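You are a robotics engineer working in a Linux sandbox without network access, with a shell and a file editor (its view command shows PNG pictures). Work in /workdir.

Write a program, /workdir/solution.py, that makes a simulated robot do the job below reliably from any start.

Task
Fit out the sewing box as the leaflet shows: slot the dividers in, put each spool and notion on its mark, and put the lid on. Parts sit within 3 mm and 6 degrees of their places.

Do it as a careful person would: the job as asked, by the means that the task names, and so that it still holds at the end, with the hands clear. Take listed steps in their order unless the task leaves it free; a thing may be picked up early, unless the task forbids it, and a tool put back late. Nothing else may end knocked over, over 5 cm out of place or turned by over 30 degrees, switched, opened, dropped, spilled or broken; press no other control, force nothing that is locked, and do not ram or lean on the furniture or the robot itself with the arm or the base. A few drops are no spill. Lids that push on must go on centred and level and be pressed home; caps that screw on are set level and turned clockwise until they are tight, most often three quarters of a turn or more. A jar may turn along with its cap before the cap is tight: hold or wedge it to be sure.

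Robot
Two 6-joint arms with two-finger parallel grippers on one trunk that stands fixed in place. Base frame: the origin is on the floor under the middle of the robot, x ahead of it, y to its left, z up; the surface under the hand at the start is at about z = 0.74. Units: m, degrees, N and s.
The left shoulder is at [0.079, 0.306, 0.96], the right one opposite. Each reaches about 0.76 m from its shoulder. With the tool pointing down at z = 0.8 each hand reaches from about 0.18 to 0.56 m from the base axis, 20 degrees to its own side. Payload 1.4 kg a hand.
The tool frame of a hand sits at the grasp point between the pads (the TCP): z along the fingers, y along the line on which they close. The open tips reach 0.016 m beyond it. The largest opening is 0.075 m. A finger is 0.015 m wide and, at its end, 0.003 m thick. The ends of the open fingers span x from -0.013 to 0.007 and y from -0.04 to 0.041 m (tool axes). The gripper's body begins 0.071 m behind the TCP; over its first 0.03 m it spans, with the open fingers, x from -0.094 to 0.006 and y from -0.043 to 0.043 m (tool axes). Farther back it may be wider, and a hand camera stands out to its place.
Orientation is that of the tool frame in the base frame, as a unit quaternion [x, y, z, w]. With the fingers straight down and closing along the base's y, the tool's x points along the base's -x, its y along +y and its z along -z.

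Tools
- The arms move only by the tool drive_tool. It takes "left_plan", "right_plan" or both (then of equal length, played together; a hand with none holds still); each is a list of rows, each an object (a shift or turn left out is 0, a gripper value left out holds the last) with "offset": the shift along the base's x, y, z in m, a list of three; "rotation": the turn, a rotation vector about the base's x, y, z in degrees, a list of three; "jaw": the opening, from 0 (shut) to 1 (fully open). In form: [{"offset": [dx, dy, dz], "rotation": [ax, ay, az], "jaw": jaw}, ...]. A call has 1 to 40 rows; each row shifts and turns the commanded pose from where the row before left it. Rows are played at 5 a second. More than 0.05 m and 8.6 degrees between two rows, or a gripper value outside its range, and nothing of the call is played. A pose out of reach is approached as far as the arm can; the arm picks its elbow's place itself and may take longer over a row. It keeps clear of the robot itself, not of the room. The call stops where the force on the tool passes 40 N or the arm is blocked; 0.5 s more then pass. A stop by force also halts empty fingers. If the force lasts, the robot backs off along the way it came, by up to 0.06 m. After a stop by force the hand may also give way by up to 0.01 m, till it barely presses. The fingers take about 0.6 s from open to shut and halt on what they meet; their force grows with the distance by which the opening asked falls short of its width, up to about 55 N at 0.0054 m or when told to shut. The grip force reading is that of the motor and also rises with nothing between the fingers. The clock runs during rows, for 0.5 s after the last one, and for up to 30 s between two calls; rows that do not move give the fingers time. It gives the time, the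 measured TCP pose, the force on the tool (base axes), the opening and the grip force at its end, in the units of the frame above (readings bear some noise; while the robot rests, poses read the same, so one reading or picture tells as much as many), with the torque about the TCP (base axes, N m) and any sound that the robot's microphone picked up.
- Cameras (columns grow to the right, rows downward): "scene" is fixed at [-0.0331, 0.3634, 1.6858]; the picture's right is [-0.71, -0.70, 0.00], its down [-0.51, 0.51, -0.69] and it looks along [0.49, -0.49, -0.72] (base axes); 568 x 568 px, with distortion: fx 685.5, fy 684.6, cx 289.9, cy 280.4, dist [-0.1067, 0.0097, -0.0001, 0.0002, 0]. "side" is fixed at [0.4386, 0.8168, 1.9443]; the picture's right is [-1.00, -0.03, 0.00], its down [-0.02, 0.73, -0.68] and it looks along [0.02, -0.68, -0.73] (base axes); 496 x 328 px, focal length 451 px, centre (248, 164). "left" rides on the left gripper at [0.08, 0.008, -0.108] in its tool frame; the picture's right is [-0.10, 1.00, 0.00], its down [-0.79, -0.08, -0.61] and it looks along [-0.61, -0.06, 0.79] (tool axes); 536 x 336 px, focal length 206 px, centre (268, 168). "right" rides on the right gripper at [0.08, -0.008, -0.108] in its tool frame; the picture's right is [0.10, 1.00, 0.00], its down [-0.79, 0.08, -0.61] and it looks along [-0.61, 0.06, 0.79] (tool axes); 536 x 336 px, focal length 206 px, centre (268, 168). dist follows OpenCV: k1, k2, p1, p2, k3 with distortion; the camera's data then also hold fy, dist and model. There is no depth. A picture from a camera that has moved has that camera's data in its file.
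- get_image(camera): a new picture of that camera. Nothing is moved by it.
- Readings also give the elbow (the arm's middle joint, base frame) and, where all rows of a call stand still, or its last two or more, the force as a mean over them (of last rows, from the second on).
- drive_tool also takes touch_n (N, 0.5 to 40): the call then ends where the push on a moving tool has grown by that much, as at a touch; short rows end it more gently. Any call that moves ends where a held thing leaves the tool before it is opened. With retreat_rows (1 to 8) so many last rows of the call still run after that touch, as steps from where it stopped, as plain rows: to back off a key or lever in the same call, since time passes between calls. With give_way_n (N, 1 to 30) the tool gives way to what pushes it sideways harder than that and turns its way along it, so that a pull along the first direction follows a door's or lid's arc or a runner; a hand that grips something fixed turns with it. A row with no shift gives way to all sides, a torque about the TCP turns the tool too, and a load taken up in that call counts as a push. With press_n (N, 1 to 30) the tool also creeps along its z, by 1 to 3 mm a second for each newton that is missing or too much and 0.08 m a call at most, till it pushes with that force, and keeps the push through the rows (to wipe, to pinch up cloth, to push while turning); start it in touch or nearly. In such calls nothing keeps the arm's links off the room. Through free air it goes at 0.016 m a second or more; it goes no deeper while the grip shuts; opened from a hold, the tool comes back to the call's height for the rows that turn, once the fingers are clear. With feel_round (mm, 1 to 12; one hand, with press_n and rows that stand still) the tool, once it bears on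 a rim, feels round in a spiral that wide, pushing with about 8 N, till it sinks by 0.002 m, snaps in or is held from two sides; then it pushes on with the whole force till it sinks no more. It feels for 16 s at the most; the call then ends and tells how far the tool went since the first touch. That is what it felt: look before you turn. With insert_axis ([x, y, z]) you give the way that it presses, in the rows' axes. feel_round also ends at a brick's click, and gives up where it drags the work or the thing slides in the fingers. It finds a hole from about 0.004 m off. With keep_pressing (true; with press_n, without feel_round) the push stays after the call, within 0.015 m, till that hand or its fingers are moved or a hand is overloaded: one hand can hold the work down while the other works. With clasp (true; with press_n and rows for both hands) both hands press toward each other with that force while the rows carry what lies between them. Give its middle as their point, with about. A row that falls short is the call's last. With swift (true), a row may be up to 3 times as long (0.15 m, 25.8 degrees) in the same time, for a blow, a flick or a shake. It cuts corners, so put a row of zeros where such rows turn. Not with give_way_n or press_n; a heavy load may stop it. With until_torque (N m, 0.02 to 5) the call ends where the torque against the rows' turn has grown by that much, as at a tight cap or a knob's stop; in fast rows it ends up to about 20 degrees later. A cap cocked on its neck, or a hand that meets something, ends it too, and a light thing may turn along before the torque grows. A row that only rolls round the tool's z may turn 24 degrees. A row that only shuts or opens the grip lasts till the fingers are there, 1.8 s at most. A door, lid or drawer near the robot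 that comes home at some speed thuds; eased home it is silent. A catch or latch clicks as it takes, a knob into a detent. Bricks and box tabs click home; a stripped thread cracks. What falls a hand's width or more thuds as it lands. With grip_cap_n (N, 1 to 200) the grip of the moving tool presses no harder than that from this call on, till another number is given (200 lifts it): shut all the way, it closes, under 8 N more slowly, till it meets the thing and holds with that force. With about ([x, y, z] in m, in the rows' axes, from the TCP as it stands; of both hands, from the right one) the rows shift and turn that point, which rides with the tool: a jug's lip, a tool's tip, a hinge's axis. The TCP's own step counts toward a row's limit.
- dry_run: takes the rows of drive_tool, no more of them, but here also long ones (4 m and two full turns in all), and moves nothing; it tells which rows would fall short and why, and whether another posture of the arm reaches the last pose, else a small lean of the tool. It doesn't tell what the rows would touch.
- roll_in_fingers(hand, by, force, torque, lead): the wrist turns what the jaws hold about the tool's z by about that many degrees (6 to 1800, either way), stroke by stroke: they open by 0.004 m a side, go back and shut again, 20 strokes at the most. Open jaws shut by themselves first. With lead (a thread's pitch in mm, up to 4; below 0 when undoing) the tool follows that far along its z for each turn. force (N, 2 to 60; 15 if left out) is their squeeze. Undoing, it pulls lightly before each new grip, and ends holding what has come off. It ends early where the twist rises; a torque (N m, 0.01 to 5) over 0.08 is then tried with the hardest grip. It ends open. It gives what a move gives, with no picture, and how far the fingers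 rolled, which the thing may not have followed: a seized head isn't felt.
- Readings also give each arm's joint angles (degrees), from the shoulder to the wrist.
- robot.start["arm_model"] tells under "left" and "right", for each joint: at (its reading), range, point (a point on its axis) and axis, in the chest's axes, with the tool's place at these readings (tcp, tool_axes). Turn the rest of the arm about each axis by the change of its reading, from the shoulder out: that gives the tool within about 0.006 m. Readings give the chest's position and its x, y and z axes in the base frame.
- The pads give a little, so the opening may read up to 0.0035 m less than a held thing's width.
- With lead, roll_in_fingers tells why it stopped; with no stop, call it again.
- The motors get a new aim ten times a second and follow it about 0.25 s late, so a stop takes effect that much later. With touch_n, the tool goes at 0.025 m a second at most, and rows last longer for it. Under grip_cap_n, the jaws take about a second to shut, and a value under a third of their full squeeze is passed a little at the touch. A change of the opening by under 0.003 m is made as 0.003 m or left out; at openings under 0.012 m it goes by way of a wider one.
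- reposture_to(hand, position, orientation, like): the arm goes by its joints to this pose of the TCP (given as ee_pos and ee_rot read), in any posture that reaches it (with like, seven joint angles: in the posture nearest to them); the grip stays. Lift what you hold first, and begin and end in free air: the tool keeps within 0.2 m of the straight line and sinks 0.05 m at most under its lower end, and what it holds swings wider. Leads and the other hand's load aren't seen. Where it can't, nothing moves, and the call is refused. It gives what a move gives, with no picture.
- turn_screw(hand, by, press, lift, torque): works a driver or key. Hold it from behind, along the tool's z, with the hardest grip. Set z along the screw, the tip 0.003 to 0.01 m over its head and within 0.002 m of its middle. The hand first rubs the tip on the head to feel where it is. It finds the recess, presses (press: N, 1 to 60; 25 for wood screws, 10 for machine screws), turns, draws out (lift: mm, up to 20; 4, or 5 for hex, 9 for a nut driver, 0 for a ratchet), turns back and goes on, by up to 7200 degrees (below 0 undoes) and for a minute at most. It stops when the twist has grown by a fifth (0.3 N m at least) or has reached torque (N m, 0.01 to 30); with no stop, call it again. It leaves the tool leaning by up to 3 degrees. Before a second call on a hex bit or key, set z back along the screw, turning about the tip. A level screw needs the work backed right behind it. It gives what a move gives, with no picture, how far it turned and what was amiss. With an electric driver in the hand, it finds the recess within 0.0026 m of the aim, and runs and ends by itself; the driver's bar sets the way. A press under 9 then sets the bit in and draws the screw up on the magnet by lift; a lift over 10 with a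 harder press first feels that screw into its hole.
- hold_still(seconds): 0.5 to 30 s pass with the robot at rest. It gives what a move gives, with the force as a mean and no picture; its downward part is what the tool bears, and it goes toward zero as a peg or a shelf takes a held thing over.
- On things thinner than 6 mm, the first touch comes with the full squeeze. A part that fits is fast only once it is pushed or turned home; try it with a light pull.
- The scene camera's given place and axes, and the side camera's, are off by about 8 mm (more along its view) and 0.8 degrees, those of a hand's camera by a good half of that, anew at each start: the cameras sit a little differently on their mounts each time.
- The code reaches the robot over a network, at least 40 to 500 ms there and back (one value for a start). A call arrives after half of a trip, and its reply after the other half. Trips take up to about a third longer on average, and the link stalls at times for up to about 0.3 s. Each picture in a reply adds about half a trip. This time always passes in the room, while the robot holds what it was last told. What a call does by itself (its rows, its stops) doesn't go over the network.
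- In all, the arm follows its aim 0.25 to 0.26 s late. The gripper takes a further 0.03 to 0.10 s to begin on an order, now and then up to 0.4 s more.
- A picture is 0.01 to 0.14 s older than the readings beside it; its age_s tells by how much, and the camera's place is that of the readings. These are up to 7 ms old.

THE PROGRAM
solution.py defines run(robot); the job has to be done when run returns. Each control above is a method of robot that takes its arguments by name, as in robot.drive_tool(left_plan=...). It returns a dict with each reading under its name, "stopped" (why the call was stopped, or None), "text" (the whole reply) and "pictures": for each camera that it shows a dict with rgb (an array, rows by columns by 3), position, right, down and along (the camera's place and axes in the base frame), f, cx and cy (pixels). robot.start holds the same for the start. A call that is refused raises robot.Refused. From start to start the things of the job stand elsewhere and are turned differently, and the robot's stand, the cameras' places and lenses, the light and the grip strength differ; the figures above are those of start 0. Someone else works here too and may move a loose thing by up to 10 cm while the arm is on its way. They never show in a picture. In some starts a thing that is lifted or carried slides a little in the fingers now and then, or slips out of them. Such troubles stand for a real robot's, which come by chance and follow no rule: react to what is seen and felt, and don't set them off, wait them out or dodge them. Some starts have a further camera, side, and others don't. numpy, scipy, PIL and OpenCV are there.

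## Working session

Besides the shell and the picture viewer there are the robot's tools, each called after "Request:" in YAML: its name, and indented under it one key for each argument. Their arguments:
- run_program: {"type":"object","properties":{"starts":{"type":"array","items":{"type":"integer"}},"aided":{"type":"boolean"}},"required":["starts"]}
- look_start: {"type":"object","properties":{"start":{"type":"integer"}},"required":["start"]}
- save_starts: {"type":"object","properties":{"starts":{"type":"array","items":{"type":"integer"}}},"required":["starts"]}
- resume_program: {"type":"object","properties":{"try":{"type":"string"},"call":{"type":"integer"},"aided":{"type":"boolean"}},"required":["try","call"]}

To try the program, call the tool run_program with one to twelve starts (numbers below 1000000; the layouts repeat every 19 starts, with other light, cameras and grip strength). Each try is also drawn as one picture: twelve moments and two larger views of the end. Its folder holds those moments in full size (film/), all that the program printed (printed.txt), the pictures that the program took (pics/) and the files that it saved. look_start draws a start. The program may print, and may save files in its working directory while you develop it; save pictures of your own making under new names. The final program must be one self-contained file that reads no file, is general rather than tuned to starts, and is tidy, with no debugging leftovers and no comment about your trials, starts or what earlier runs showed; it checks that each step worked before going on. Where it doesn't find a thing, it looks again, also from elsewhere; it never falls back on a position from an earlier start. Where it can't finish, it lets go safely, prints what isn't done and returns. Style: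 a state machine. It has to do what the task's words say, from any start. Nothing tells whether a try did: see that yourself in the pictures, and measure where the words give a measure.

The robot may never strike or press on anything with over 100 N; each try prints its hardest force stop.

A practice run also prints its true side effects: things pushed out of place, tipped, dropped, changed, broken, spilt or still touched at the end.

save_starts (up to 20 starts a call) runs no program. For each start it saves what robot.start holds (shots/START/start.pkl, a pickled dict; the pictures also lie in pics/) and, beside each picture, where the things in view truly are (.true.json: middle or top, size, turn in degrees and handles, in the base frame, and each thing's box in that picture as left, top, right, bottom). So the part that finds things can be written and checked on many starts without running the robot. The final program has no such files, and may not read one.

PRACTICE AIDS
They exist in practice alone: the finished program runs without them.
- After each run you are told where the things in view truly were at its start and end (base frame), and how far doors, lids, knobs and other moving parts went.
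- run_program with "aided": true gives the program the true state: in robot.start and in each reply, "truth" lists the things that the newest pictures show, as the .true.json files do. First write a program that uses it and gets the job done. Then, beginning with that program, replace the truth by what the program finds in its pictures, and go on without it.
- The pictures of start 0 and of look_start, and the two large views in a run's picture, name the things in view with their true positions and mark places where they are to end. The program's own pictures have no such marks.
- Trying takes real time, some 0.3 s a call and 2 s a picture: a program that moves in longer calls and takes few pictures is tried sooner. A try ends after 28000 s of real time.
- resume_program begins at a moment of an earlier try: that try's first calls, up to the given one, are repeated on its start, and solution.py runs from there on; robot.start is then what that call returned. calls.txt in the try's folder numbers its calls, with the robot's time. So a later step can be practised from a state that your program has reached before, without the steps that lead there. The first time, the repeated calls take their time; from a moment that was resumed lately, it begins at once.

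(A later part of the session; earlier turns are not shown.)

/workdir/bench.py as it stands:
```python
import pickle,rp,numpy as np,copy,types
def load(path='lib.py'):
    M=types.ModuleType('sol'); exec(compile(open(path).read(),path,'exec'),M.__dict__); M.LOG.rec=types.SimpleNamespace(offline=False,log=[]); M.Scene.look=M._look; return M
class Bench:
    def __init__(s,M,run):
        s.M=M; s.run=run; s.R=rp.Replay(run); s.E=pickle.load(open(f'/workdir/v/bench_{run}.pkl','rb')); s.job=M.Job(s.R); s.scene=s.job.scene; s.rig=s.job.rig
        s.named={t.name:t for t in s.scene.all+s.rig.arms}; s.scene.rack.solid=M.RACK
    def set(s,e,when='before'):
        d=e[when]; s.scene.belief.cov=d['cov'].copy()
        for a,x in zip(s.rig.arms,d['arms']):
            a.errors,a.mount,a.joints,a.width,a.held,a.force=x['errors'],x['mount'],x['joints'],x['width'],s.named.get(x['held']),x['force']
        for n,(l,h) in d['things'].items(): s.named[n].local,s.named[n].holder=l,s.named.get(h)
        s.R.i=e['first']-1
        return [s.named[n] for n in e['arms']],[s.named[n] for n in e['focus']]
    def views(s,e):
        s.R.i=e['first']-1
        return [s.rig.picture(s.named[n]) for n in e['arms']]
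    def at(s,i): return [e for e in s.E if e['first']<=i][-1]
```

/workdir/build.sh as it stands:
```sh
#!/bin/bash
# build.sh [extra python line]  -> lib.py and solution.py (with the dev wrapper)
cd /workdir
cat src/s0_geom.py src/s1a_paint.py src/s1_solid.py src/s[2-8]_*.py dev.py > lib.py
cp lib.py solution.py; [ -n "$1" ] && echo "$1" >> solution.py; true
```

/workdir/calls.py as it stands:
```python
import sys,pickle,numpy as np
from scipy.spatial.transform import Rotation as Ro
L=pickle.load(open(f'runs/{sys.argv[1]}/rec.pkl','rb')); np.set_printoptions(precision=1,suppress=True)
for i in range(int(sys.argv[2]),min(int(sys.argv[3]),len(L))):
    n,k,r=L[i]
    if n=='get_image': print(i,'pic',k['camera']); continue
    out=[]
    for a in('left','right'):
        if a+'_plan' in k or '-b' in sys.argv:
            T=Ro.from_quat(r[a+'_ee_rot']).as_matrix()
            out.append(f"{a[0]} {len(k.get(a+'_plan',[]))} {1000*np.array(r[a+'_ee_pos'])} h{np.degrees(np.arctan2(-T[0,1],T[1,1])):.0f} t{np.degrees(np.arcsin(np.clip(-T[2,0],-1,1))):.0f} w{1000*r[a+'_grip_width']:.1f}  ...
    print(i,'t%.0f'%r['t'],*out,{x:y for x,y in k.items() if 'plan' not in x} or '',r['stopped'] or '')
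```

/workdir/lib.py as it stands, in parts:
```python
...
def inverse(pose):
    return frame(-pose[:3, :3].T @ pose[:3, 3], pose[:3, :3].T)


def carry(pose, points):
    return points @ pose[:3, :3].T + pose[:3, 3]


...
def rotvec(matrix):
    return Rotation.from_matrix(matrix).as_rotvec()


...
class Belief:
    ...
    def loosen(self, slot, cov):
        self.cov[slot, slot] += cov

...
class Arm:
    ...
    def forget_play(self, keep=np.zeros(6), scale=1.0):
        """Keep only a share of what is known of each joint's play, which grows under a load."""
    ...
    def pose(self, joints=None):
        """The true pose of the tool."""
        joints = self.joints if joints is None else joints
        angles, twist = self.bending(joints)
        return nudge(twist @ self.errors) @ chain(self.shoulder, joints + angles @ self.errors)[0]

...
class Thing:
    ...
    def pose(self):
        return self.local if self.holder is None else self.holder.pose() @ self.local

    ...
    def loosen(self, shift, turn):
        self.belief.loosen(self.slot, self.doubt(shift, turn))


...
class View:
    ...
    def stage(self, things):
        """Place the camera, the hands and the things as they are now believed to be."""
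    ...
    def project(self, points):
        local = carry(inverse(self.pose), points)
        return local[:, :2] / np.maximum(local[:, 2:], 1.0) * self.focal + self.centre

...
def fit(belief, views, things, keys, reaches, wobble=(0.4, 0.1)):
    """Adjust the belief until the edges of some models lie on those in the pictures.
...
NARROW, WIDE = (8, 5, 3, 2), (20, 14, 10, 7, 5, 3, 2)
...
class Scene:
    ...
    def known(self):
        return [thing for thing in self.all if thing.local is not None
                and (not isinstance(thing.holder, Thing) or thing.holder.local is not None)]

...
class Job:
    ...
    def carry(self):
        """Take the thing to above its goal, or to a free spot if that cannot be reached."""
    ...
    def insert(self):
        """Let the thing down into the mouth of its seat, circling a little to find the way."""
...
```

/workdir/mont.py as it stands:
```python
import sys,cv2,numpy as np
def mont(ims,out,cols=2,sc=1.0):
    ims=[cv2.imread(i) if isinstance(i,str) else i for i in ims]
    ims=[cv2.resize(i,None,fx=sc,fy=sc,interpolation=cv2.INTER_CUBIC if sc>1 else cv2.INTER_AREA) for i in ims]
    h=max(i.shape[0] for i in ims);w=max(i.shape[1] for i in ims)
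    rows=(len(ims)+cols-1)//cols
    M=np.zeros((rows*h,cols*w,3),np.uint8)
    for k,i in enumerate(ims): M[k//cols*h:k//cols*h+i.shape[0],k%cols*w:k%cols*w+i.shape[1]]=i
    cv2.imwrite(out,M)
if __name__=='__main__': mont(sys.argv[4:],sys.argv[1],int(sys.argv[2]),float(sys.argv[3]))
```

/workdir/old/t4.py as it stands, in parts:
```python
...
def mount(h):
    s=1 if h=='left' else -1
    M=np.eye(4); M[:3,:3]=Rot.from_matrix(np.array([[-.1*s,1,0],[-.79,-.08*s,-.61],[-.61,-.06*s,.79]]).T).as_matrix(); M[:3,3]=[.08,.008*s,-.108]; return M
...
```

```bash
cd /workdir; export OMP_NUM_THREADS=1 OPENBLAS_NUM_THREADS=1; sed -n 75,96p src/s2_shapes.py; cat > b_lid.py <<'E'
"""rectified top views of the lid from CHECK/APPROACH looks"""
import sys,bench,numpy as np,cv2
from mont import mont
M=bench.load('lib.py'); ims=[]
for run in sys.argv[1:]:
    B=bench.Bench(M,run); es=[e for e in B.E if e['focus']==['lid'] and e['state'].split()[2] in('CHECK',)]
    e=es[-1]; arms,f=B.set(e,'after'); V=B.views(e); v=V[0]; v.wobble=e['wobble'][0]; v.stage(B.scene.known()); t=f[0]
    sc=2.4; X,Y=np.meshgrid(np.arange(-125,125,1/sc),np.arange(-85,85,1/sc)); z=float(M.LID_TOP) if hasattr(M,'LID_TOP') else 30
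    P=M.carry(t.pose(),np.c_[X.ravel(),Y.ravel(),np.full(X.size,z)]); px=v.project(P).reshape(*X.shape,2).astype(np.float32)
    im=cv2.remap((255*(v.rgb[...,::-1]/255)**.7).astype(np.uint8),px,None,cv2.INTER_CUBIC)
    for x in range(-120,121,10): cv2.line(im,(int((x+125)*sc),int(85*sc)-3),(int((x+125)*sc),int(85*sc)+3),(0,0,255))
    for y in range(-80,81,10): cv2.line(im,(int(125*sc)-3,int((y+85)*sc)),(int(125*sc)+3,int((y+85)*sc)),(0,0,255))
    cv2.putText(im,run,(4,14),0,.5,(0,0,255)); ims.append(im)
mont(ims,'v/a.png',3)
E
ls v/bench*
```

```text
BOARD = Solid([block((-155, 155), (-400, 400), (0, 7.9), 'beech'),
               block((-155, 155), (-400, 400), (7.9, 8), 'board')], step=10)
BOX = sewing_box()
RACK_ROWS = ((104.5, -42), (64.5, 0), (64.5, 42))
RACK, FULL_RACK = rack(()), rack(RACK_ROWS)
LID = Solid([block((-113, 113), (-73, 73), (0, 34.9), 'walnut'),
             block((-100.2, 100.2), (-60.2, 60.2), (34.9, 35), 'patch')],
            turned([(35, 45, 7.7, 7.7, 'brass'), (45, 56, 11.7, 11.7, 'brass')]), step=5)
LONG_DIVIDER = divider(104.5, (-CROSS_X, CROSS_X), (0, 13.6))
SHORT_DIVIDER = divider(64.5, (0,), (14.6, 28))
NEEDLE_CASE = Solid(cones=turned([(0, 20.8, 7.5, 7.5, 'purple'), (20.8, 32, 8.2, 8.2, 'white'),
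                                  (32, 46.4, 8.2, 8.2, 'purple')]), step=2.5)
THIMBLE = Solid(cones=turned([(0, 20.8, 9.2, 7.4, 'brass'), (20.8, 23.3, 7.4, 6, 'brass')]), step=2.5)
TIN = Solid(cones=turned([(0, 33.4, 18.4, 18.4, 'green'), (33.4, 42.9, 19.5, 19.5, 'steel'),
                          (42.9, 42.95, 16.4, 16.4, 'green')]), step=3)
TAPE = Solid(cones=turned([(0, 19, 19, 19, 'tape')]), step=3)
CUSHION = Solid(cones=turned([(0, 17.5, 22.4, 22.4, 'beech'), (17.5, 24, 21.7, 23.7, 'red'),
                              (24, 28, 23.7, 23.3, 'red'), (28, 34, 23.3, 21.2, 'red'),
                              (34, 39, 21.2, 16.7, 'red'), (39, 42, 16.7, 4, 'red')]), step=3)


v/bench_015_start0.pkl
v/bench_015_start1.pkl
v/bench_015_start2.pkl
v/bench_015_start5.pkl
v/bench_016_start16.pkl
v/bench_016_start17.pkl
v/bench_016_start3.pkl
v/bench_016_start4.pkl
v/bench_017_start12.pkl
v/bench_017_start14.pkl
v/bench_017_start15.pkl
v/bench_017_start18.pkl
v/bench_017_start9.pkl
v/bench_018_start6.pkl
v/bench_018_start8.pkl
v/bench_019_start44.pkl
v/bench_019_start60.pkl
```

```bash
cd /workdir; export OMP_NUM_THREADS=1 OPENBLAS_NUM_THREADS=1; sed -i 's/else 30$/else 35/' b_lid.py; python b_lid.py 019_start60 019_start44 018_start6 018_start8 017_start9 016_start4 017_start14 017_start18 016_start16
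```

```text
Traceback (most recent call last):
  File "/workdir/b_lid.py", line 7, in <module>
    e=es[-1]; arms,f=B.set(e,'after'); V=B.views(e); v=V[0]; v.wobble=e['wobble'][0]; v.stage(B.scene.known()); t=f[0]
      ~~^^^^
IndexError: list index out of range
```

View /workdir/v/a.png

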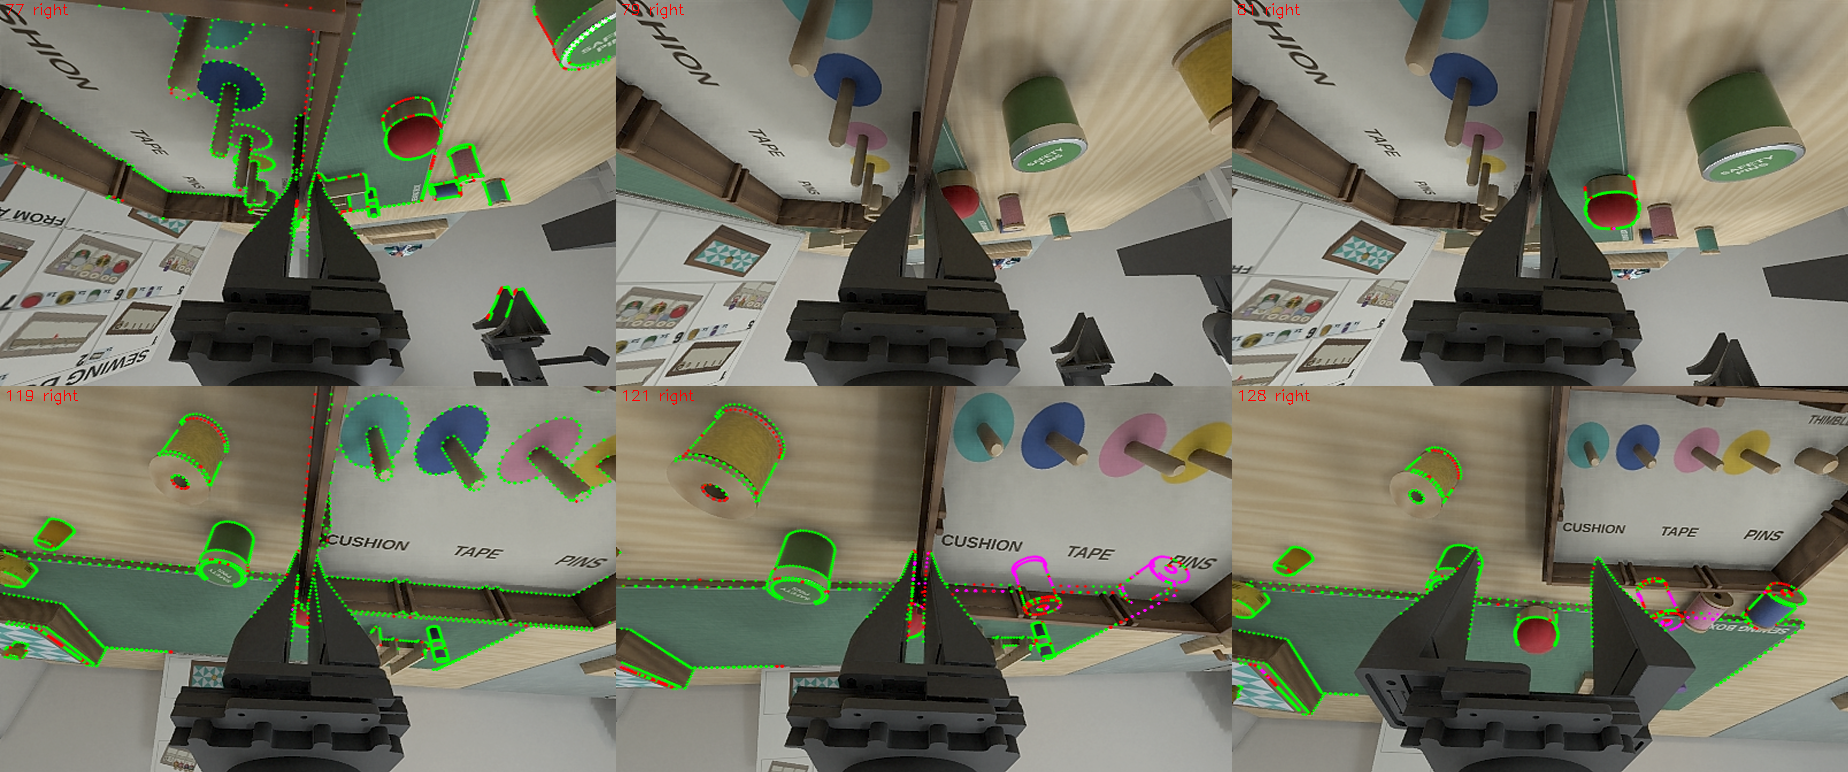

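```bash
cd /workdir; export OMP_NUM_THREADS=1 OPENBLAS_NUM_THREADS=1; sed -i 's/    e=es\[-1\];/    if not es: continue\n    e=es[-1];/' b_lid.py; python b_lid.py 019_start60 019_start44 018_start6 018_start8 017_start9 016_start4 017_start14 017_start18 016_start16 && python -c "
import cv2; im=cv2.imread('v/a.png'); print(im.shape)"
```

```text
(816, 1800, 3)
```

View /workdir/v/a.png

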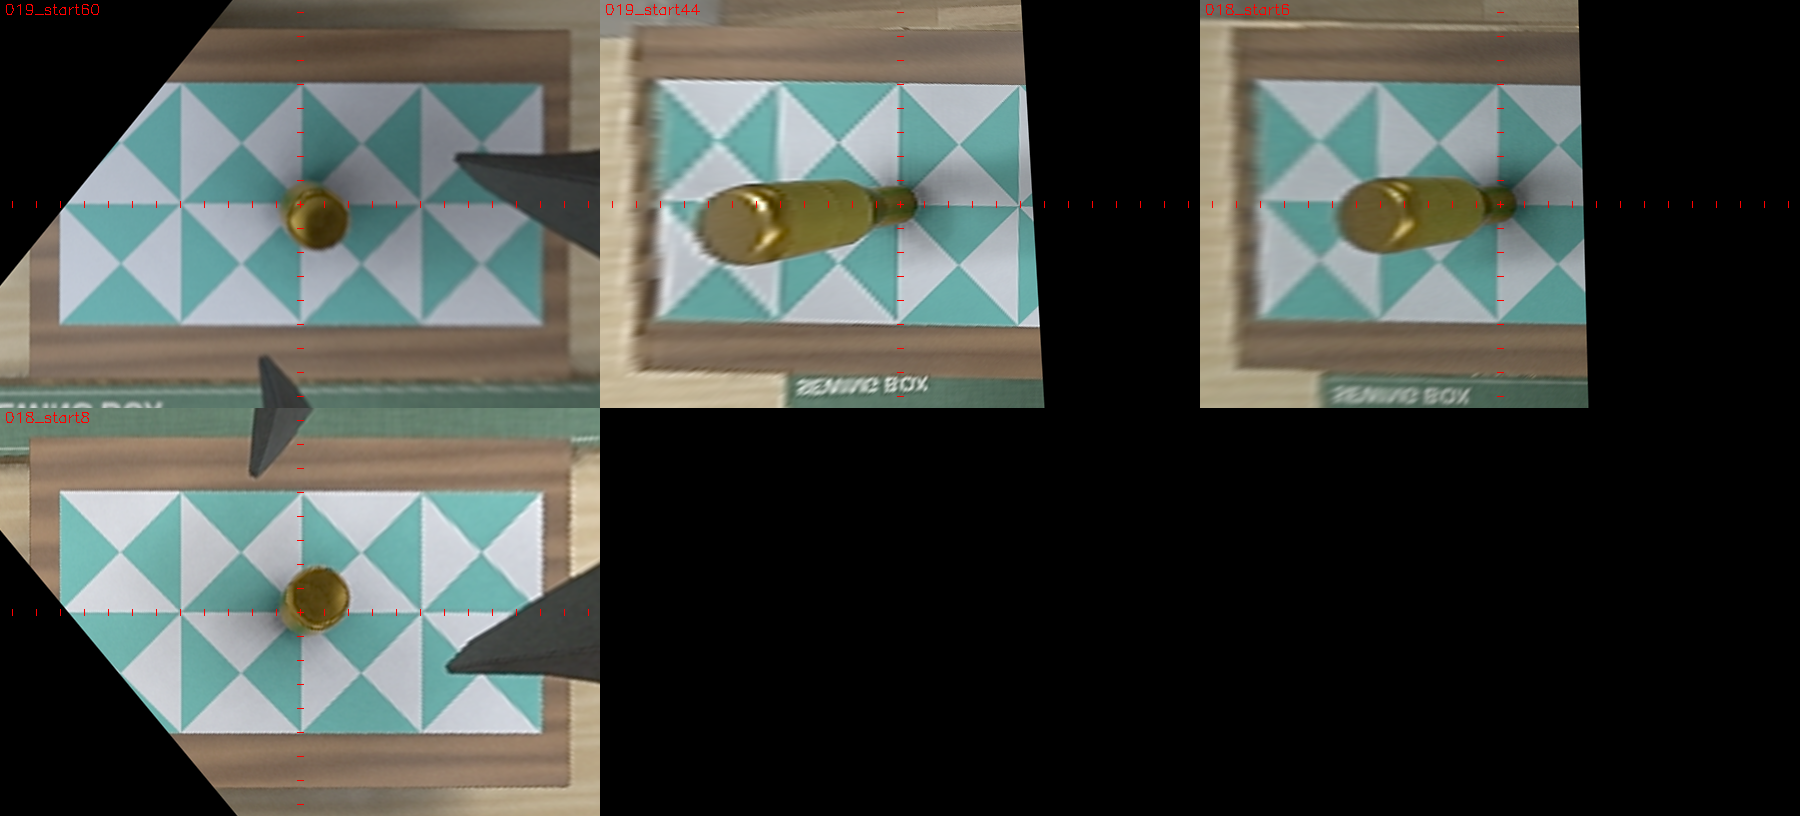

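```bash
cd /workdir; export OMP_NUM_THREADS=1 OPENBLAS_NUM_THREADS=1; sed -i 's/(-60.2, 60.2)/(-50.1, 50.1)/' src/s2_shapes.py; ./build.sh; python b_show.py lib.py 019_start60 v/a.png 4 440 481 485 493 540 544 571
```

```text
(no output)
```

View /workdir/v/a.png

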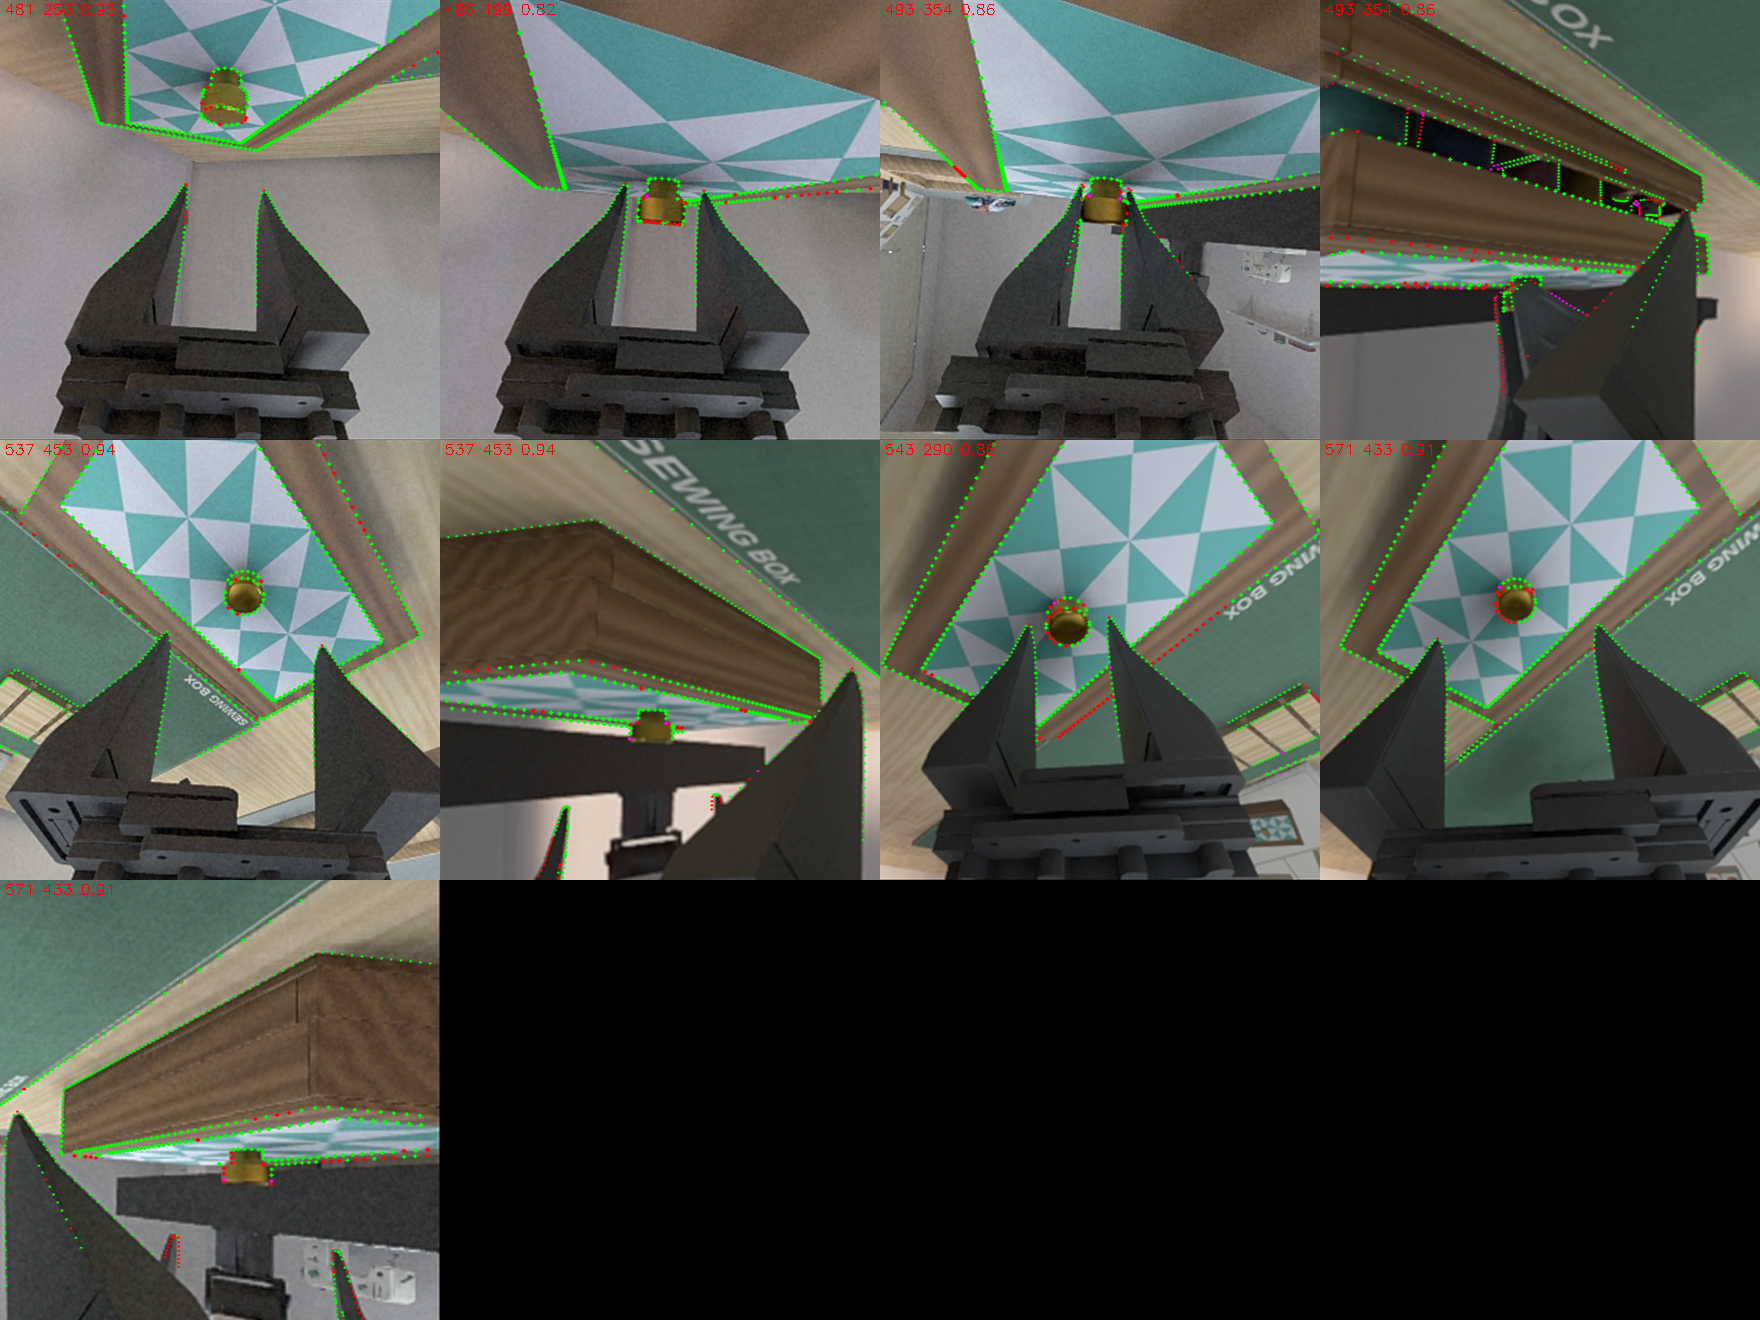

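```bash
cd /workdir; export OMP_NUM_THREADS=1 OPENBLAS_NUM_THREADS=1; cat > /tmp/t.py <<'E'
import sys; sys.path.insert(0,'/workdir')
import bench,numpy as np,cv2,copy
from mont import mont
from b_show import draw
np.set_printoptions(precision=1,suppress=True,linewidth=170)
M=bench.load('lib.py'); B=bench.Bench(M,'019_start44'); S=B.scene
e=B.at(121)
for d,r in [(((8,.2,8),.1),M.WIDE),(((6,.2,6),(.5,8,.5)),M.WIDE[2:]),(((6,.2,6),(.5,8,.5)),M.WIDE),((6,5),M.WIDE)]:
    arms,f=B.set(e); t=f[0]; l0=t.local.copy(); V=B.views(e); t.loosen(*d); kn=S.known()
    q=M.fit(S.belief,V,kn,[t],r); g=M.carry(M.inverse(l0),np.array([0,0,6.]))
    print(d,q[t],'slide',M.carry(t.local,g)-(0,0,6),'turn',M.rotvec(t.local[:3,:3]@l0[:3,:3].T)/M.DEG)
for i in (77,79,81,87,119,121):
  e=B.at(i); arms,f=B.set(e); a=arms[0]; print(i,'joints',a.joints/M.DEG,'play',a.errors[10:16]/M.DEG,'sd',np.sqrt(np.diag(S.belief.cov)[a.play])/M.DEG,a.force)
e=B.at(79); ims=[]
for sc,r in [(6,M.WIDE),(12,M.WIDE),(12,(30,25)+M.WIDE),(20,(45,30,25)+M.WIDE)]:
    arms,f=B.set(e); a=arms[0]; V=B.views(e); a.forget_play(scale=sc); kn=S.known(); p0=a.pose()
    q=M.fit(S.belief,V,kn,kn+S.fingers,r); print(sc,a.errors[10:16]/M.DEG,a.pose()[:3,3]-p0[:3,3],[(t.name[:6],int(q[t][0]),round(float(q[t][1]),2)) for t in kn if q[t][0]>8])
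E
python /tmp/t.py
```

```text
((8, 0.2, 8), 0.1) (np.float64(520.0789478381081), np.float64(0.7430660634258532)) slide [1.1 0.  3.4] turn [-0.3 -8.6 -0. ]
((6, 0.2, 6), (0.5, 8, 0.5)) (np.float64(519.3618106060915), np.float64(0.9562845428152236)) slide [ 0.9 -0.   0.9] turn [ -0.4 -10.5   0. ]
((6, 0.2, 6), (0.5, 8, 0.5)) (np.float64(520.3530123578673), np.float64(0.958293077579618)) slide [ 0.9 -0.   0.9] turn [ -0.3 -10.5   0. ]
(6, 5) (np.float64(514.7760349058474), np.float64(0.963188587805893)) slide [0.9 0.1 0.9] turn [ -0.4 -10.5   0. ]
77 joints [  5.7  64.6  39.4  68.8 -32.4 -50.8] play [-0.  0.  0.  0. -0. -0.] sd [0.5 0.2 0.2 0.4 0.5 0.5] [ 0.4  0.  -2.9]
79 joints [  7.   42.8  87.4  39.  -31.6 -50.1] play [-0. -0.  0.  0. -0. -0.] sd [0.6 0.2 0.2 0.4 0.5 0.5] [-3.3 -0.2 -2.4]
81 joints [  7.6  47.7  84.9  37.7 -28.9 -49.2] play [ 0.4  0.1  0.  -0.2  0.3 -0.5] sd [0.5 0.2 0.2 0.3 0.4 0.4] [-0.4  0.3 -2.1]
87 joints [  8.4  43.   79.5  41.6 -28.6 -51.1] play [-0.  0. -0.  0.  0. -0.] sd [0.2 0.1 0.1 0.1 0.2 0.2] [-0.7 -0.3 -1. ]
119 joints [ 32.2  24.2 115.5  31.7   7.8  33.4] play [0. 0. 0. 0. 0. 0.] sd [0.6 0.2 0.2 0.4 0.5 0.5] [-0.1 -0.9 -0.1]
121 joints [ 32.1  28.  115.9  24.    5.   34.4] play [ 0.  -0.   0.2 -0.2  0.1  0.1] sd [0.4 0.2 0.2 0.3 0.4 0.4] [-0.2 -1.9  5.7]
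6 [ 1.5  0.3  0.1 -0.1  1.  -0.2] [-3.2  9.  -3.9] [('board', 137, 0.22), ('box', 404, 0.92), ('pincus', 66, 0.4), ('pin ti', 211, 0.15), ('pink s', 71, 0.12), ('blue s', 24, 0.34), ('teal s', 17, 0.15)]
12 [ 2.3  1.2  0.1 -0.7  0.6  0.7] [ -6.3  16.4 -10.6] [('board', 121, 0.11), ('box', 406, 0.92), ('pincus', 57, 0.46), ('pin ti', 214, 0.16), ('pink s', 72, 0.31), ('blue s', 23, 0.64), ('teal s', 18, 0.18)]
12 [ 4.2  1.3  0.7 -0.6  2.1  0.1] [-12.8  26.3 -14.8] [('board', 91, 0.51), ('box', 413, 0.92), ('pincus', 45, 0.49), ('pin ti', 217, 0.18), ('pink s', 76, 0.48), ('blue s', 23, 0.3), ('teal s', 18, 0.59)]
20 [ 1.   2.1  1.   1.3 -0.1 -0.7] [-18.7   5.6 -21.5] [('board', 89, 0.74), ('box', 411, 0.94), ('long d', 12, 0.45), ('pincus', 41, 0.42), ('pin ti', 184, 0.27), ('yellow', 32, 0.18), ('pink s', 66, 0.52), ('blue s', 14, 0.85), ('teal s', 18, 0.92)]
```

```bash
cd /workdir; export OMP_NUM_THREADS=1 OPENBLAS_NUM_THREADS=1; cat > t_drift.py <<'E'
import sys,pickle,glob,numpy as np
from scipy.spatial.transform import Rotation as R
np.set_printoptions(precision=1,suppress=True,linewidth=170)
def T(p,r): M=np.eye(4); M[:3,:3]=r; M[:3,3]=np.array(p)*1000; return M
def cam(p): return T(p['position'],np.array([p['right'],p['down'],p['along']]).T)
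def tool(r,n): return T(r[n+'_ee_pos'],R.from_quat(r[n+'_ee_rot']).as_matrix())
for f in sys.argv[1:]:
    A=pickle.load(open(f+'/rec.pkl','rb')); s=A[0][2]; mount={n:np.linalg.inv(tool(s,n))@cam(s['pictures'][n]) for n in('left','right')}; last=s; D=[]
    for i,(n,k,r) in enumerate(A[1:],1):
        if n=='get_image':
            c=k['camera']; d=(cam(r['pictures'][c])@np.linalg.inv(mount[c]))[:3,3]-tool(last,c)[:3,3]; D.append((np.linalg.norm(d),i,d))
        else: last=r
    D.sort(key=lambda e:-e[0]); print(f,'median %.2f'%np.median([d[0] for d in D]),'90%% %.2f'%np.percentile([d[0] for d in D],90),[(i,d) for _,i,d in D[:4]])
print(r.keys(), [ (k,v) for k,v in A[79][2]['pictures'].get('right',{}).items() if k!='rgb'] if A[79][0]=='get_image' else '')
E
python t_drift.py runs/018_start{6,8,10} runs/019_start{46,57,60,44}; python calls.py 019_start44 74 84
```

```text
runs/018_start6 median 1.10 90% 1.99 [(77, array([-4. ,  0.4, -0.2])), (170, array([-2.6,  0.6,  1. ])), (183, array([-2.6,  0.6,  0.9])), (174, array([-2.5,  0.5,  1. ]))]
runs/018_start8 median 0.60 90% 2.37 [(103, array([-0.4,  2.6,  1. ])), (112, array([-0.4,  2.5,  1. ])), (106, array([-0.4,  2.6,  1. ])), (115, array([-0.5,  2.5,  1. ]))]
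runs/018_start10 median 0.59 90% 1.84 [(96, array([1.2, 1.7, 0.1])), (105, array([1. , 1.8, 0. ])), (102, array([1.1, 1.7, 0.1])), (492, array([1.9, 0.7, 0.1]))]
runs/019_start46 median 0.98 90% 2.61 [(216, array([2.7, 2.3, 0.3])), (268, array([2.7, 1.5, 0.1])), (258, array([2.7, 1.5, 0.1])), (249, array([ 2.7,  1.5, -0. ]))]
runs/019_start57 median 0.77 90% 1.91 [(270, array([2. , 1.7, 1.8])), (262, array([2.2, 1.7, 1.5])), (264, array([2. , 1.9, 1.5])), (21, array([ 2.5,  0.2, -0.4]))]
runs/019_start60 median 0.64 90% 2.60 [(520, array([-2.3,  2.3,  1.6])), (526, array([-2.1,  1.9,  2.1])), (493, array([-2.3,  2.1,  1.6])), (499, array([-2.2,  1.9,  1.8]))]
runs/019_start44 median 0.59 90% 2.30 [(146, array([-2.8,  0.9,  1. ])), (155, array([-2.8,  0.8,  1.1])), (162, array([-2.5,  0.9,  1.4])), (149, array([-2.7,  0.8,  1. ]))]
dict_keys(['stopped', 'text', 't', 'left_ee_pos', 'left_ee_rot', 'left_force', 'left_mean force', 'left_ft_torque', 'left_grip_width', 'left_grip_force', 'left_joint angles', 'left_elbow', 'right_ee_pos', 'right_ee_rot', 'right_force', 'right_mean force', 'right_ft_torque', 'right_grip_width', 'right_grip_force', 'right_joint angles', 'right_elbow', "right joints allow a turn about the tool's z of", 'chest position', 'chest axes', 'pictures']) [('position', array([ 0.4, -0.3,  0.9])), ('right', array([-0.9,  0.4,  0.1])), ('down', array([0.2, 0.3, 0.9])), ('along', array([ 0.3,  0.9, -0.3])), ('f', 206.4), ('cx', 268.0), ('cy', 168.0), ('age_s', 0.122)]
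74 t161 r 6 [ 586.6 -186.9  770. ] h64 t34 w8.0 F[ 0.5  0.4 -0.4] {'grip_cap_n': 200} 
75 t163 r 9 [ 573.7 -187.6  783.1] h63 t31 w8.0 F[ 0.9  0.2 -3. ]  
76 t166 r 9 [ 563.6 -188.8  837.7] h62 t29 w8.0 F[ 0.4  0.  -2.9]  
77 pic right
78 t169 r 12 [ 490.7 -188.   806.9] h63 t31 w8.0 F[-3.3 -0.2 -2.4]  
79 pic right
80 t177 r 9 [ 497.  -190.1  778.7] h62 t28 w8.0 F[-0.4  0.3 -2.1]  
81 pic right
82 t183 r 5 [ 501.9 -187.9  771. ] h63 t28 w8.0 F[-2.6 -0.8  0.6]  
83 t184 r 4 [ 509.6 -184.4  773.5] h64 t29 w21.7 F[ 0.3 -1.4  0.9] {'grip_cap_n': 200} 
```

```bash
cd /workdir; export OMP_NUM_THREADS=1 OPENBLAS_NUM_THREADS=1; cat > /tmp/t.py <<'E'
import sys; sys.path.insert(0,'/workdir')
import bench,numpy as np,cv2,copy
from mont import mont
np.set_printoptions(precision=1,suppress=True,linewidth=170)
M=bench.load('lib.py'); rng=np.random.default_rng(0); ims=[]
def full(v):
    sc=1.7; im=cv2.resize((255*(v.rgb[...,::-1]/255)**.75).astype(np.uint8),None,fx=sc,fy=sc,interpolation=cv2.INTER_CUBIC)
    for key,e in v.matched.items():
        for i,p in enumerate(v.project(M.carry(v.placed[key][1],e['local']))):
            cv2.circle(im,tuple((((p+.5)*sc-.5)*16).astype(int)),14,(255,0,255) if e['weight'][i]==0 else (0,255,0) if abs(e['miss'][i])<.8 else (0,0,255),-1,cv2.LINE_AA,4)
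    return im
for run,i0,idx in (('019_start44',79,(79,81)),):
  B=bench.Bench(M,run); S=B.scene
  for i in idx:
    e0=B.at(i0); e=dict(B.at(i)); d=dict(e['before']); d['things']=e0['before']['things']; d['cov']=e0['before']['cov']; d['arms']=[dict(x,errors=y['errors'],mount=y['mount']) for x,y in zip(d['arms'],e0['before']['arms'])]; e['before']=d
    best=(0,)
    for k in range(14):
        arms,f=B.set(e); a=arms[0]; V=B.views(e); a.forget_play(scale=25); kn=S.known(); p0=a.pose()
        a.errors=a.errors+np.r_[np.zeros(10),rng.normal(size=6)*a.PLAY*10,np.zeros(8)]
        q=M.fit(S.belief,V,kn,[t for t in kn if t is not f[0]],(30,)+M.WIDE); s=sum(q[t][0]*q[t][1] for t in q)
        if s>best[0]: best=(s,a.errors[10:16]/M.DEG,a.pose()[:3,3]-p0[:3,3],M.rotvec(a.pose()[:3,:3]@p0[:3,:3].T)/M.DEG,[(t.name[:6],int(q[t][0]),round(float(q[t][1]),2)) for t in q if q[t][0]>8]); im=full(V[0])
    print(i,best); ims.append(im)
mont(ims,'v/a.png',2)
E
python /tmp/t.py
```

```text
79 (np.float64(165.08678618564514), array([ 3.2,  1.7, -1.3,  3.3,  2.2, -1.8]), array([-14.2,  17. , -11.3]), array([-3. ,  2.4,  4.1]), [('board', 103, 0.33), ('long d', 10, 0.4), ('pincus', 44, 0.35), ('pin ti', 210, 0.2), ('yellow', 25, 0.19), ('pink s', 71, 0.75), ('blue s', 24, 0.25), ('teal s', 17, 0.18)])
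81 (np.float64(365.32769624415005), array([-0.2,  0.1, -0.4,  0.3, -0. , -0.1]), array([ 1. , -1.8,  0.8]), array([-0. , -0. , -0.1]), [('board', 141, 0.72), ('long d', 12, 0.84), ('pincus', 81, 0.22), ('pin ti', 181, 0.66), ('pink s', 78, 0.95), ('blue s', 14, 0.9), ('teal s', 19, 0.96)])
```

View /workdir/v/a.png

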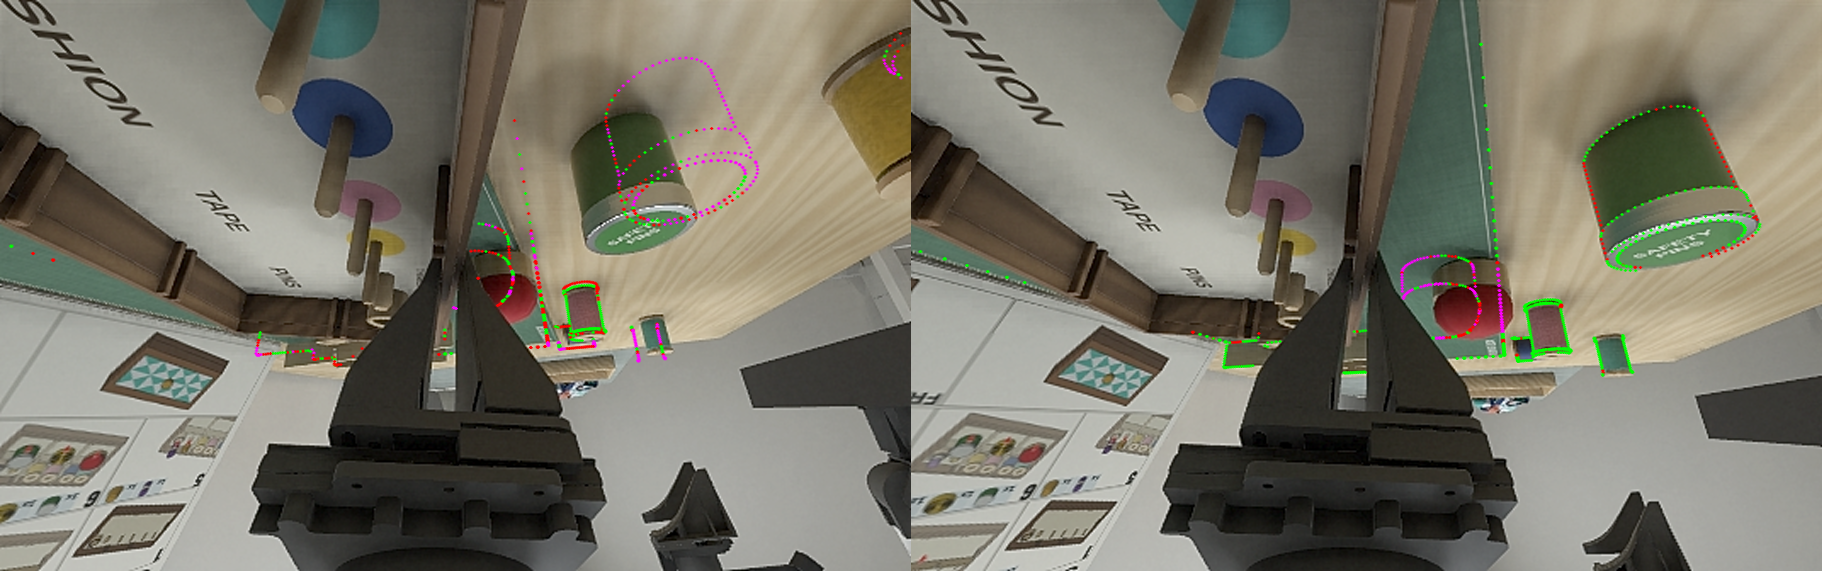

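```bash
cd /workdir; export OMP_NUM_THREADS=1 OPENBLAS_NUM_THREADS=1; cat > /tmp/t.py <<'E'
import pickle,numpy as np
np.set_printoptions(precision=4,suppress=True,linewidth=170)
for run,idx in (('019_start44',(76,77,78,79,80,81,118,119)),('018_start6',(76,77,78,79))):
  A=pickle.load(open(f'/workdir/runs/{run}/rec.pkl','rb')); print(run)
  for i in idx:
    n,k,r=A[i]
    if n=='get_image': p=r['pictures'][k['camera']]; print(i,'pic',p['position'],p['along'],p['age_s'],r['text'][:100].replace('\n','|'))
    else:
        print(i,'t',r['t'],r['right_ee_pos'],r['right_ee_rot'],'F',r['right_force'],r.get('right_mean force'),r['right_ft_torque'],r['right_joint angles'])
        if i in(78,118) or run[2]=='8' and i==76: print('   ',[(np.array(x['offset'])*1000).round(0).astype(int).tolist()+[round(np.linalg.norm(x['rotation']),1).item()] for x in k['right_plan']])
E
python /tmp/t.py; ls runs/019_start44 runs/019_start44/film; sed -n 76,83p runs/019_start44/calls.txt
```

```text
019_start44
76 t 165.7 [0.5636, -0.1888, 0.8377] [-0.469, 0.836, 0.234, 0.162] F [0.4, 0.0, -2.9] [2.66, -0.08, -3.33] [0.07, 0.23, 0.03] [5.7, 64.7, 0.0, 39.3, 68.9, 57.6, -50.8]
77 pic [ 0.5234 -0.3085  0.8893] [ 0.2975  0.8882 -0.3502] 0.122 taken
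78 t 169.3 [0.4907, -0.188, 0.8069] [-0.481, 0.829, 0.219, 0.184] F [-3.3, -0.2, -2.4] [-3.97, -0.71, -0.79] [0.11, 0.18, 0.04] [7.0, 42.7, 0.0, 87.5, 38.9, 58.4, -50.1]
    [[-14, -1, 6, 4.2], [-1, 1, -1, 0.6], [-7, 2, -5, 1.7], [-17, 2, -8, 2.1], [-20, 0, -7, 1.7], [-9, 0, -3, 0.6], [0, 0, -11, 0.0], [0, 0, -11, 0.0], [0, 0, 0, 0.0], [0, 0, 0, 0.0], [0, 0, 0, 0.0], [0, 0, 0, 0.0]]
79 pic [ 0.4489 -0.308   0.8568] [ 0.3088  0.8896 -0.3365] 0.122 taken
80 t 177.0 [0.497, -0.1901, 0.7787] [-0.478, 0.839, 0.203, 0.165] F [-0.4, 0.3, -2.1] [-0.95, -0.16, -2.03] [0.13, 0.11, -0.04] [7.6, 47.7, 0.0, 84.9, 37.6, 61.1, -49.2]
81 pic [ 0.4548 -0.3073  0.8347] [ 0.3119  0.8683 -0.3857] 0.135 taken
118 t 255.3 [0.3407, -0.1216, 0.8081] [0.016, 0.995, -0.016, 0.1] F [-0.1, -0.9, -0.1] [-0.59, -0.75, -0.57] [0.04, -0.23, 0.05] [32.2, 24.2, 0.0, 115.5, 31.6, 97.8, 33.5]
    [[-9, -4, 6, 3.8], [0, 2, 0, 0.1], [-1, 5, 0, 0.4], [-1, 9, 0, 0.7], [-2, 12, 0, 0.9], [-4, 14, 0, 1.2], [-6, 17, 0, 1.4], [-8, 18, 0, 1.6], [-10, 19, 0, 1.7], [-12, 19, -1, 1.8], [-15, 19, -1, 1.9], [-16, 17, -2, 1.9], [-18, 16, -2, 1.9], [-19, 13, -3, 1.8], [-19, 11, -3, 1.7], [-18, 9, -3, 1.6], [-16, 7, -3, 1.4], [-14, 5, -3, 1.2], [-12, 3, -2, 0.9], [-9, 2, -2, 0.7], [-5, 1, -1, 0.4], [-2, 0, 0, 0.1], [0, 0, -15, 0.0], [0, 0, -15, 0.0], [0, 0, 0, 0.0], [0, 0, 0, 0.0], [0, 0, 0, 0.0], [0, 0, 0, 0.0]]
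119 pic [ 0.24   -0.1242  0.9001] [ 0.7565  0.0127 -0.6539] 0.106 taken
018_start6
76 t 204.6 [0.4893, -0.1902, 0.8037] [-0.474, 0.833, 0.219, 0.184] F [-2.6, 0.1, -3.1] [-3.56, -0.63, -1.19] [0.12, 0.18, 0.05] [6.8, 42.8, 0.0, 88.2, 38.2, 58.4, -49.5]
    [[-14, -2, 7, 4.9], [-1, 1, -2, 0.7], [-7, 2, -5, 1.8], [-17, 1, -8, 2.3], [-21, 0, -8, 1.8], [-10, 0, -3, 0.7], [0, 0, -11, 0.0], [0, 0, -11, 0.0], [0, 0, 0, 0.0], [0, 0, 0, 0.0], [0, 0, 0, 0.0], [0, 0, 0, 0.0]]
77 pic [ 0.4439 -0.31    0.8528] [ 0.3164  0.8847 -0.3424] 0.031 taken
78 t 220.5 [0.3871, -0.5058, 0.7944] [0.509, 0.837, -0.108, 0.17] F [0.8, -0.3, -3.6] [-0.11, 0.28, -3.01] [0.17, -0.17, 0.0] [-30.0, 28.1, 0.0, 114.6, 17.6, 102.7, 30.4]
    [[-3, -1, 5, 0.6], [-6, -1, 12, 1.3], [-6, -1, 12, 1.3], [-3, -1, 5, 0.6], [0, -1, 0, 0.5], [0, -4, 0, 1.4], [0, -7, 0, 2.3], [0, -10, 0, 3.2], [0, -12, 0, 4.1], [-1, -15, 2, 4.9], [-1, -17, 2, 5.6], [-2, -18, 2, 6.3], [-3, -19, 1, 6.8], [-4, -20, 1, 7.3], [-5, -20, 0, 7.6], [-6, -20, -1, 7.9], [-6, -20, -2, 8.0], [-7, -20, -2, 7.9], [-8, -19, -2, 7.8], [-8, -18, -2, 7.5], [-8, -16, 0, 7.1], [-8, -15, 0, 6.5], [-7, -13, 1, 5.9], [-7, -11, 1, 5.2], [-6, -9, 0, 4.4], [-5, -7, 0, 3.5], [-4, -5, 0, 2.5], [-2, -3, 0, 1.5], [-1, -1, 0, 0.5], [0, 0, -5, 0.0], [0, 0, -12, 0.0], [0, 0, -15, 0.0], [0, 0, -12, 0.0], [0, 0, -5, 0.0], [0, 0, 0, 0.0], [0, 0, 0, 0.0], [0, 0, 0, 0.0], [0, 0, 0, 0.0]]
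79 pic [ 0.3265 -0.4071  0.8638] [ 0.45   -0.75   -0.4847] 0.017 taken
runs/019_start44:
calls.txt
draw.pkl
film
film.png
log.txt
pics
printed.txt
rec.pkl
solution.py

runs/019_start44/film:
00_0s.png
01_71s.png
02_94s.png
03_147s.png
04_214s.png
05_278s.png
06_399s.png
07_508s.png
08_706s.png
09_973s.png
10_1081s.png
11_1212s.png
76 165.7 s drive_tool
77 165.7 s get_image
78 169.3 s drive_tool
79 169.4 s get_image
80 177.0 s drive_tool
81 177.1 s get_image
82 182.6 s drive_tool
83 184.1 s drive_tool
```

```bash
cd /workdir; python - <<'E'
import pickle
A=pickle.load(open('/workdir/runs/019_start44/rec.pkl','rb'))
open('solution.py','w').write('''import numpy as np
PLAN=%r
def show(robot,cam):
    r=robot.get_image(camera=cam); p=r['pictures'][cam]
    print(cam,np.round(p['position'],4),p['age_s'],[(t.get('name'),t.get('middle'),t.get('turn')) if isinstance(t,dict) else t for t in r['truth'] if 'box' in str(t)[:60] and 'lid' not in str(t)[:60] or 'cushion' in str(t)[:60]])
def run(robot):
    show(robot,'scene')
    r=robot.drive_tool(right_plan=PLAN); print(r['t'],r['right_ee_pos'],r['right_force'])
    for k in range(6): show(robot,'right')
    show(robot,'scene')
    r=robot.hold_still(seconds=3); print(r['t'],r['right_ee_pos'],r['right_force'])
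    show(robot,'right'); show(robot,'scene')
'''%A[78][1]['right_plan'])
E
```

```text
(no output)
```

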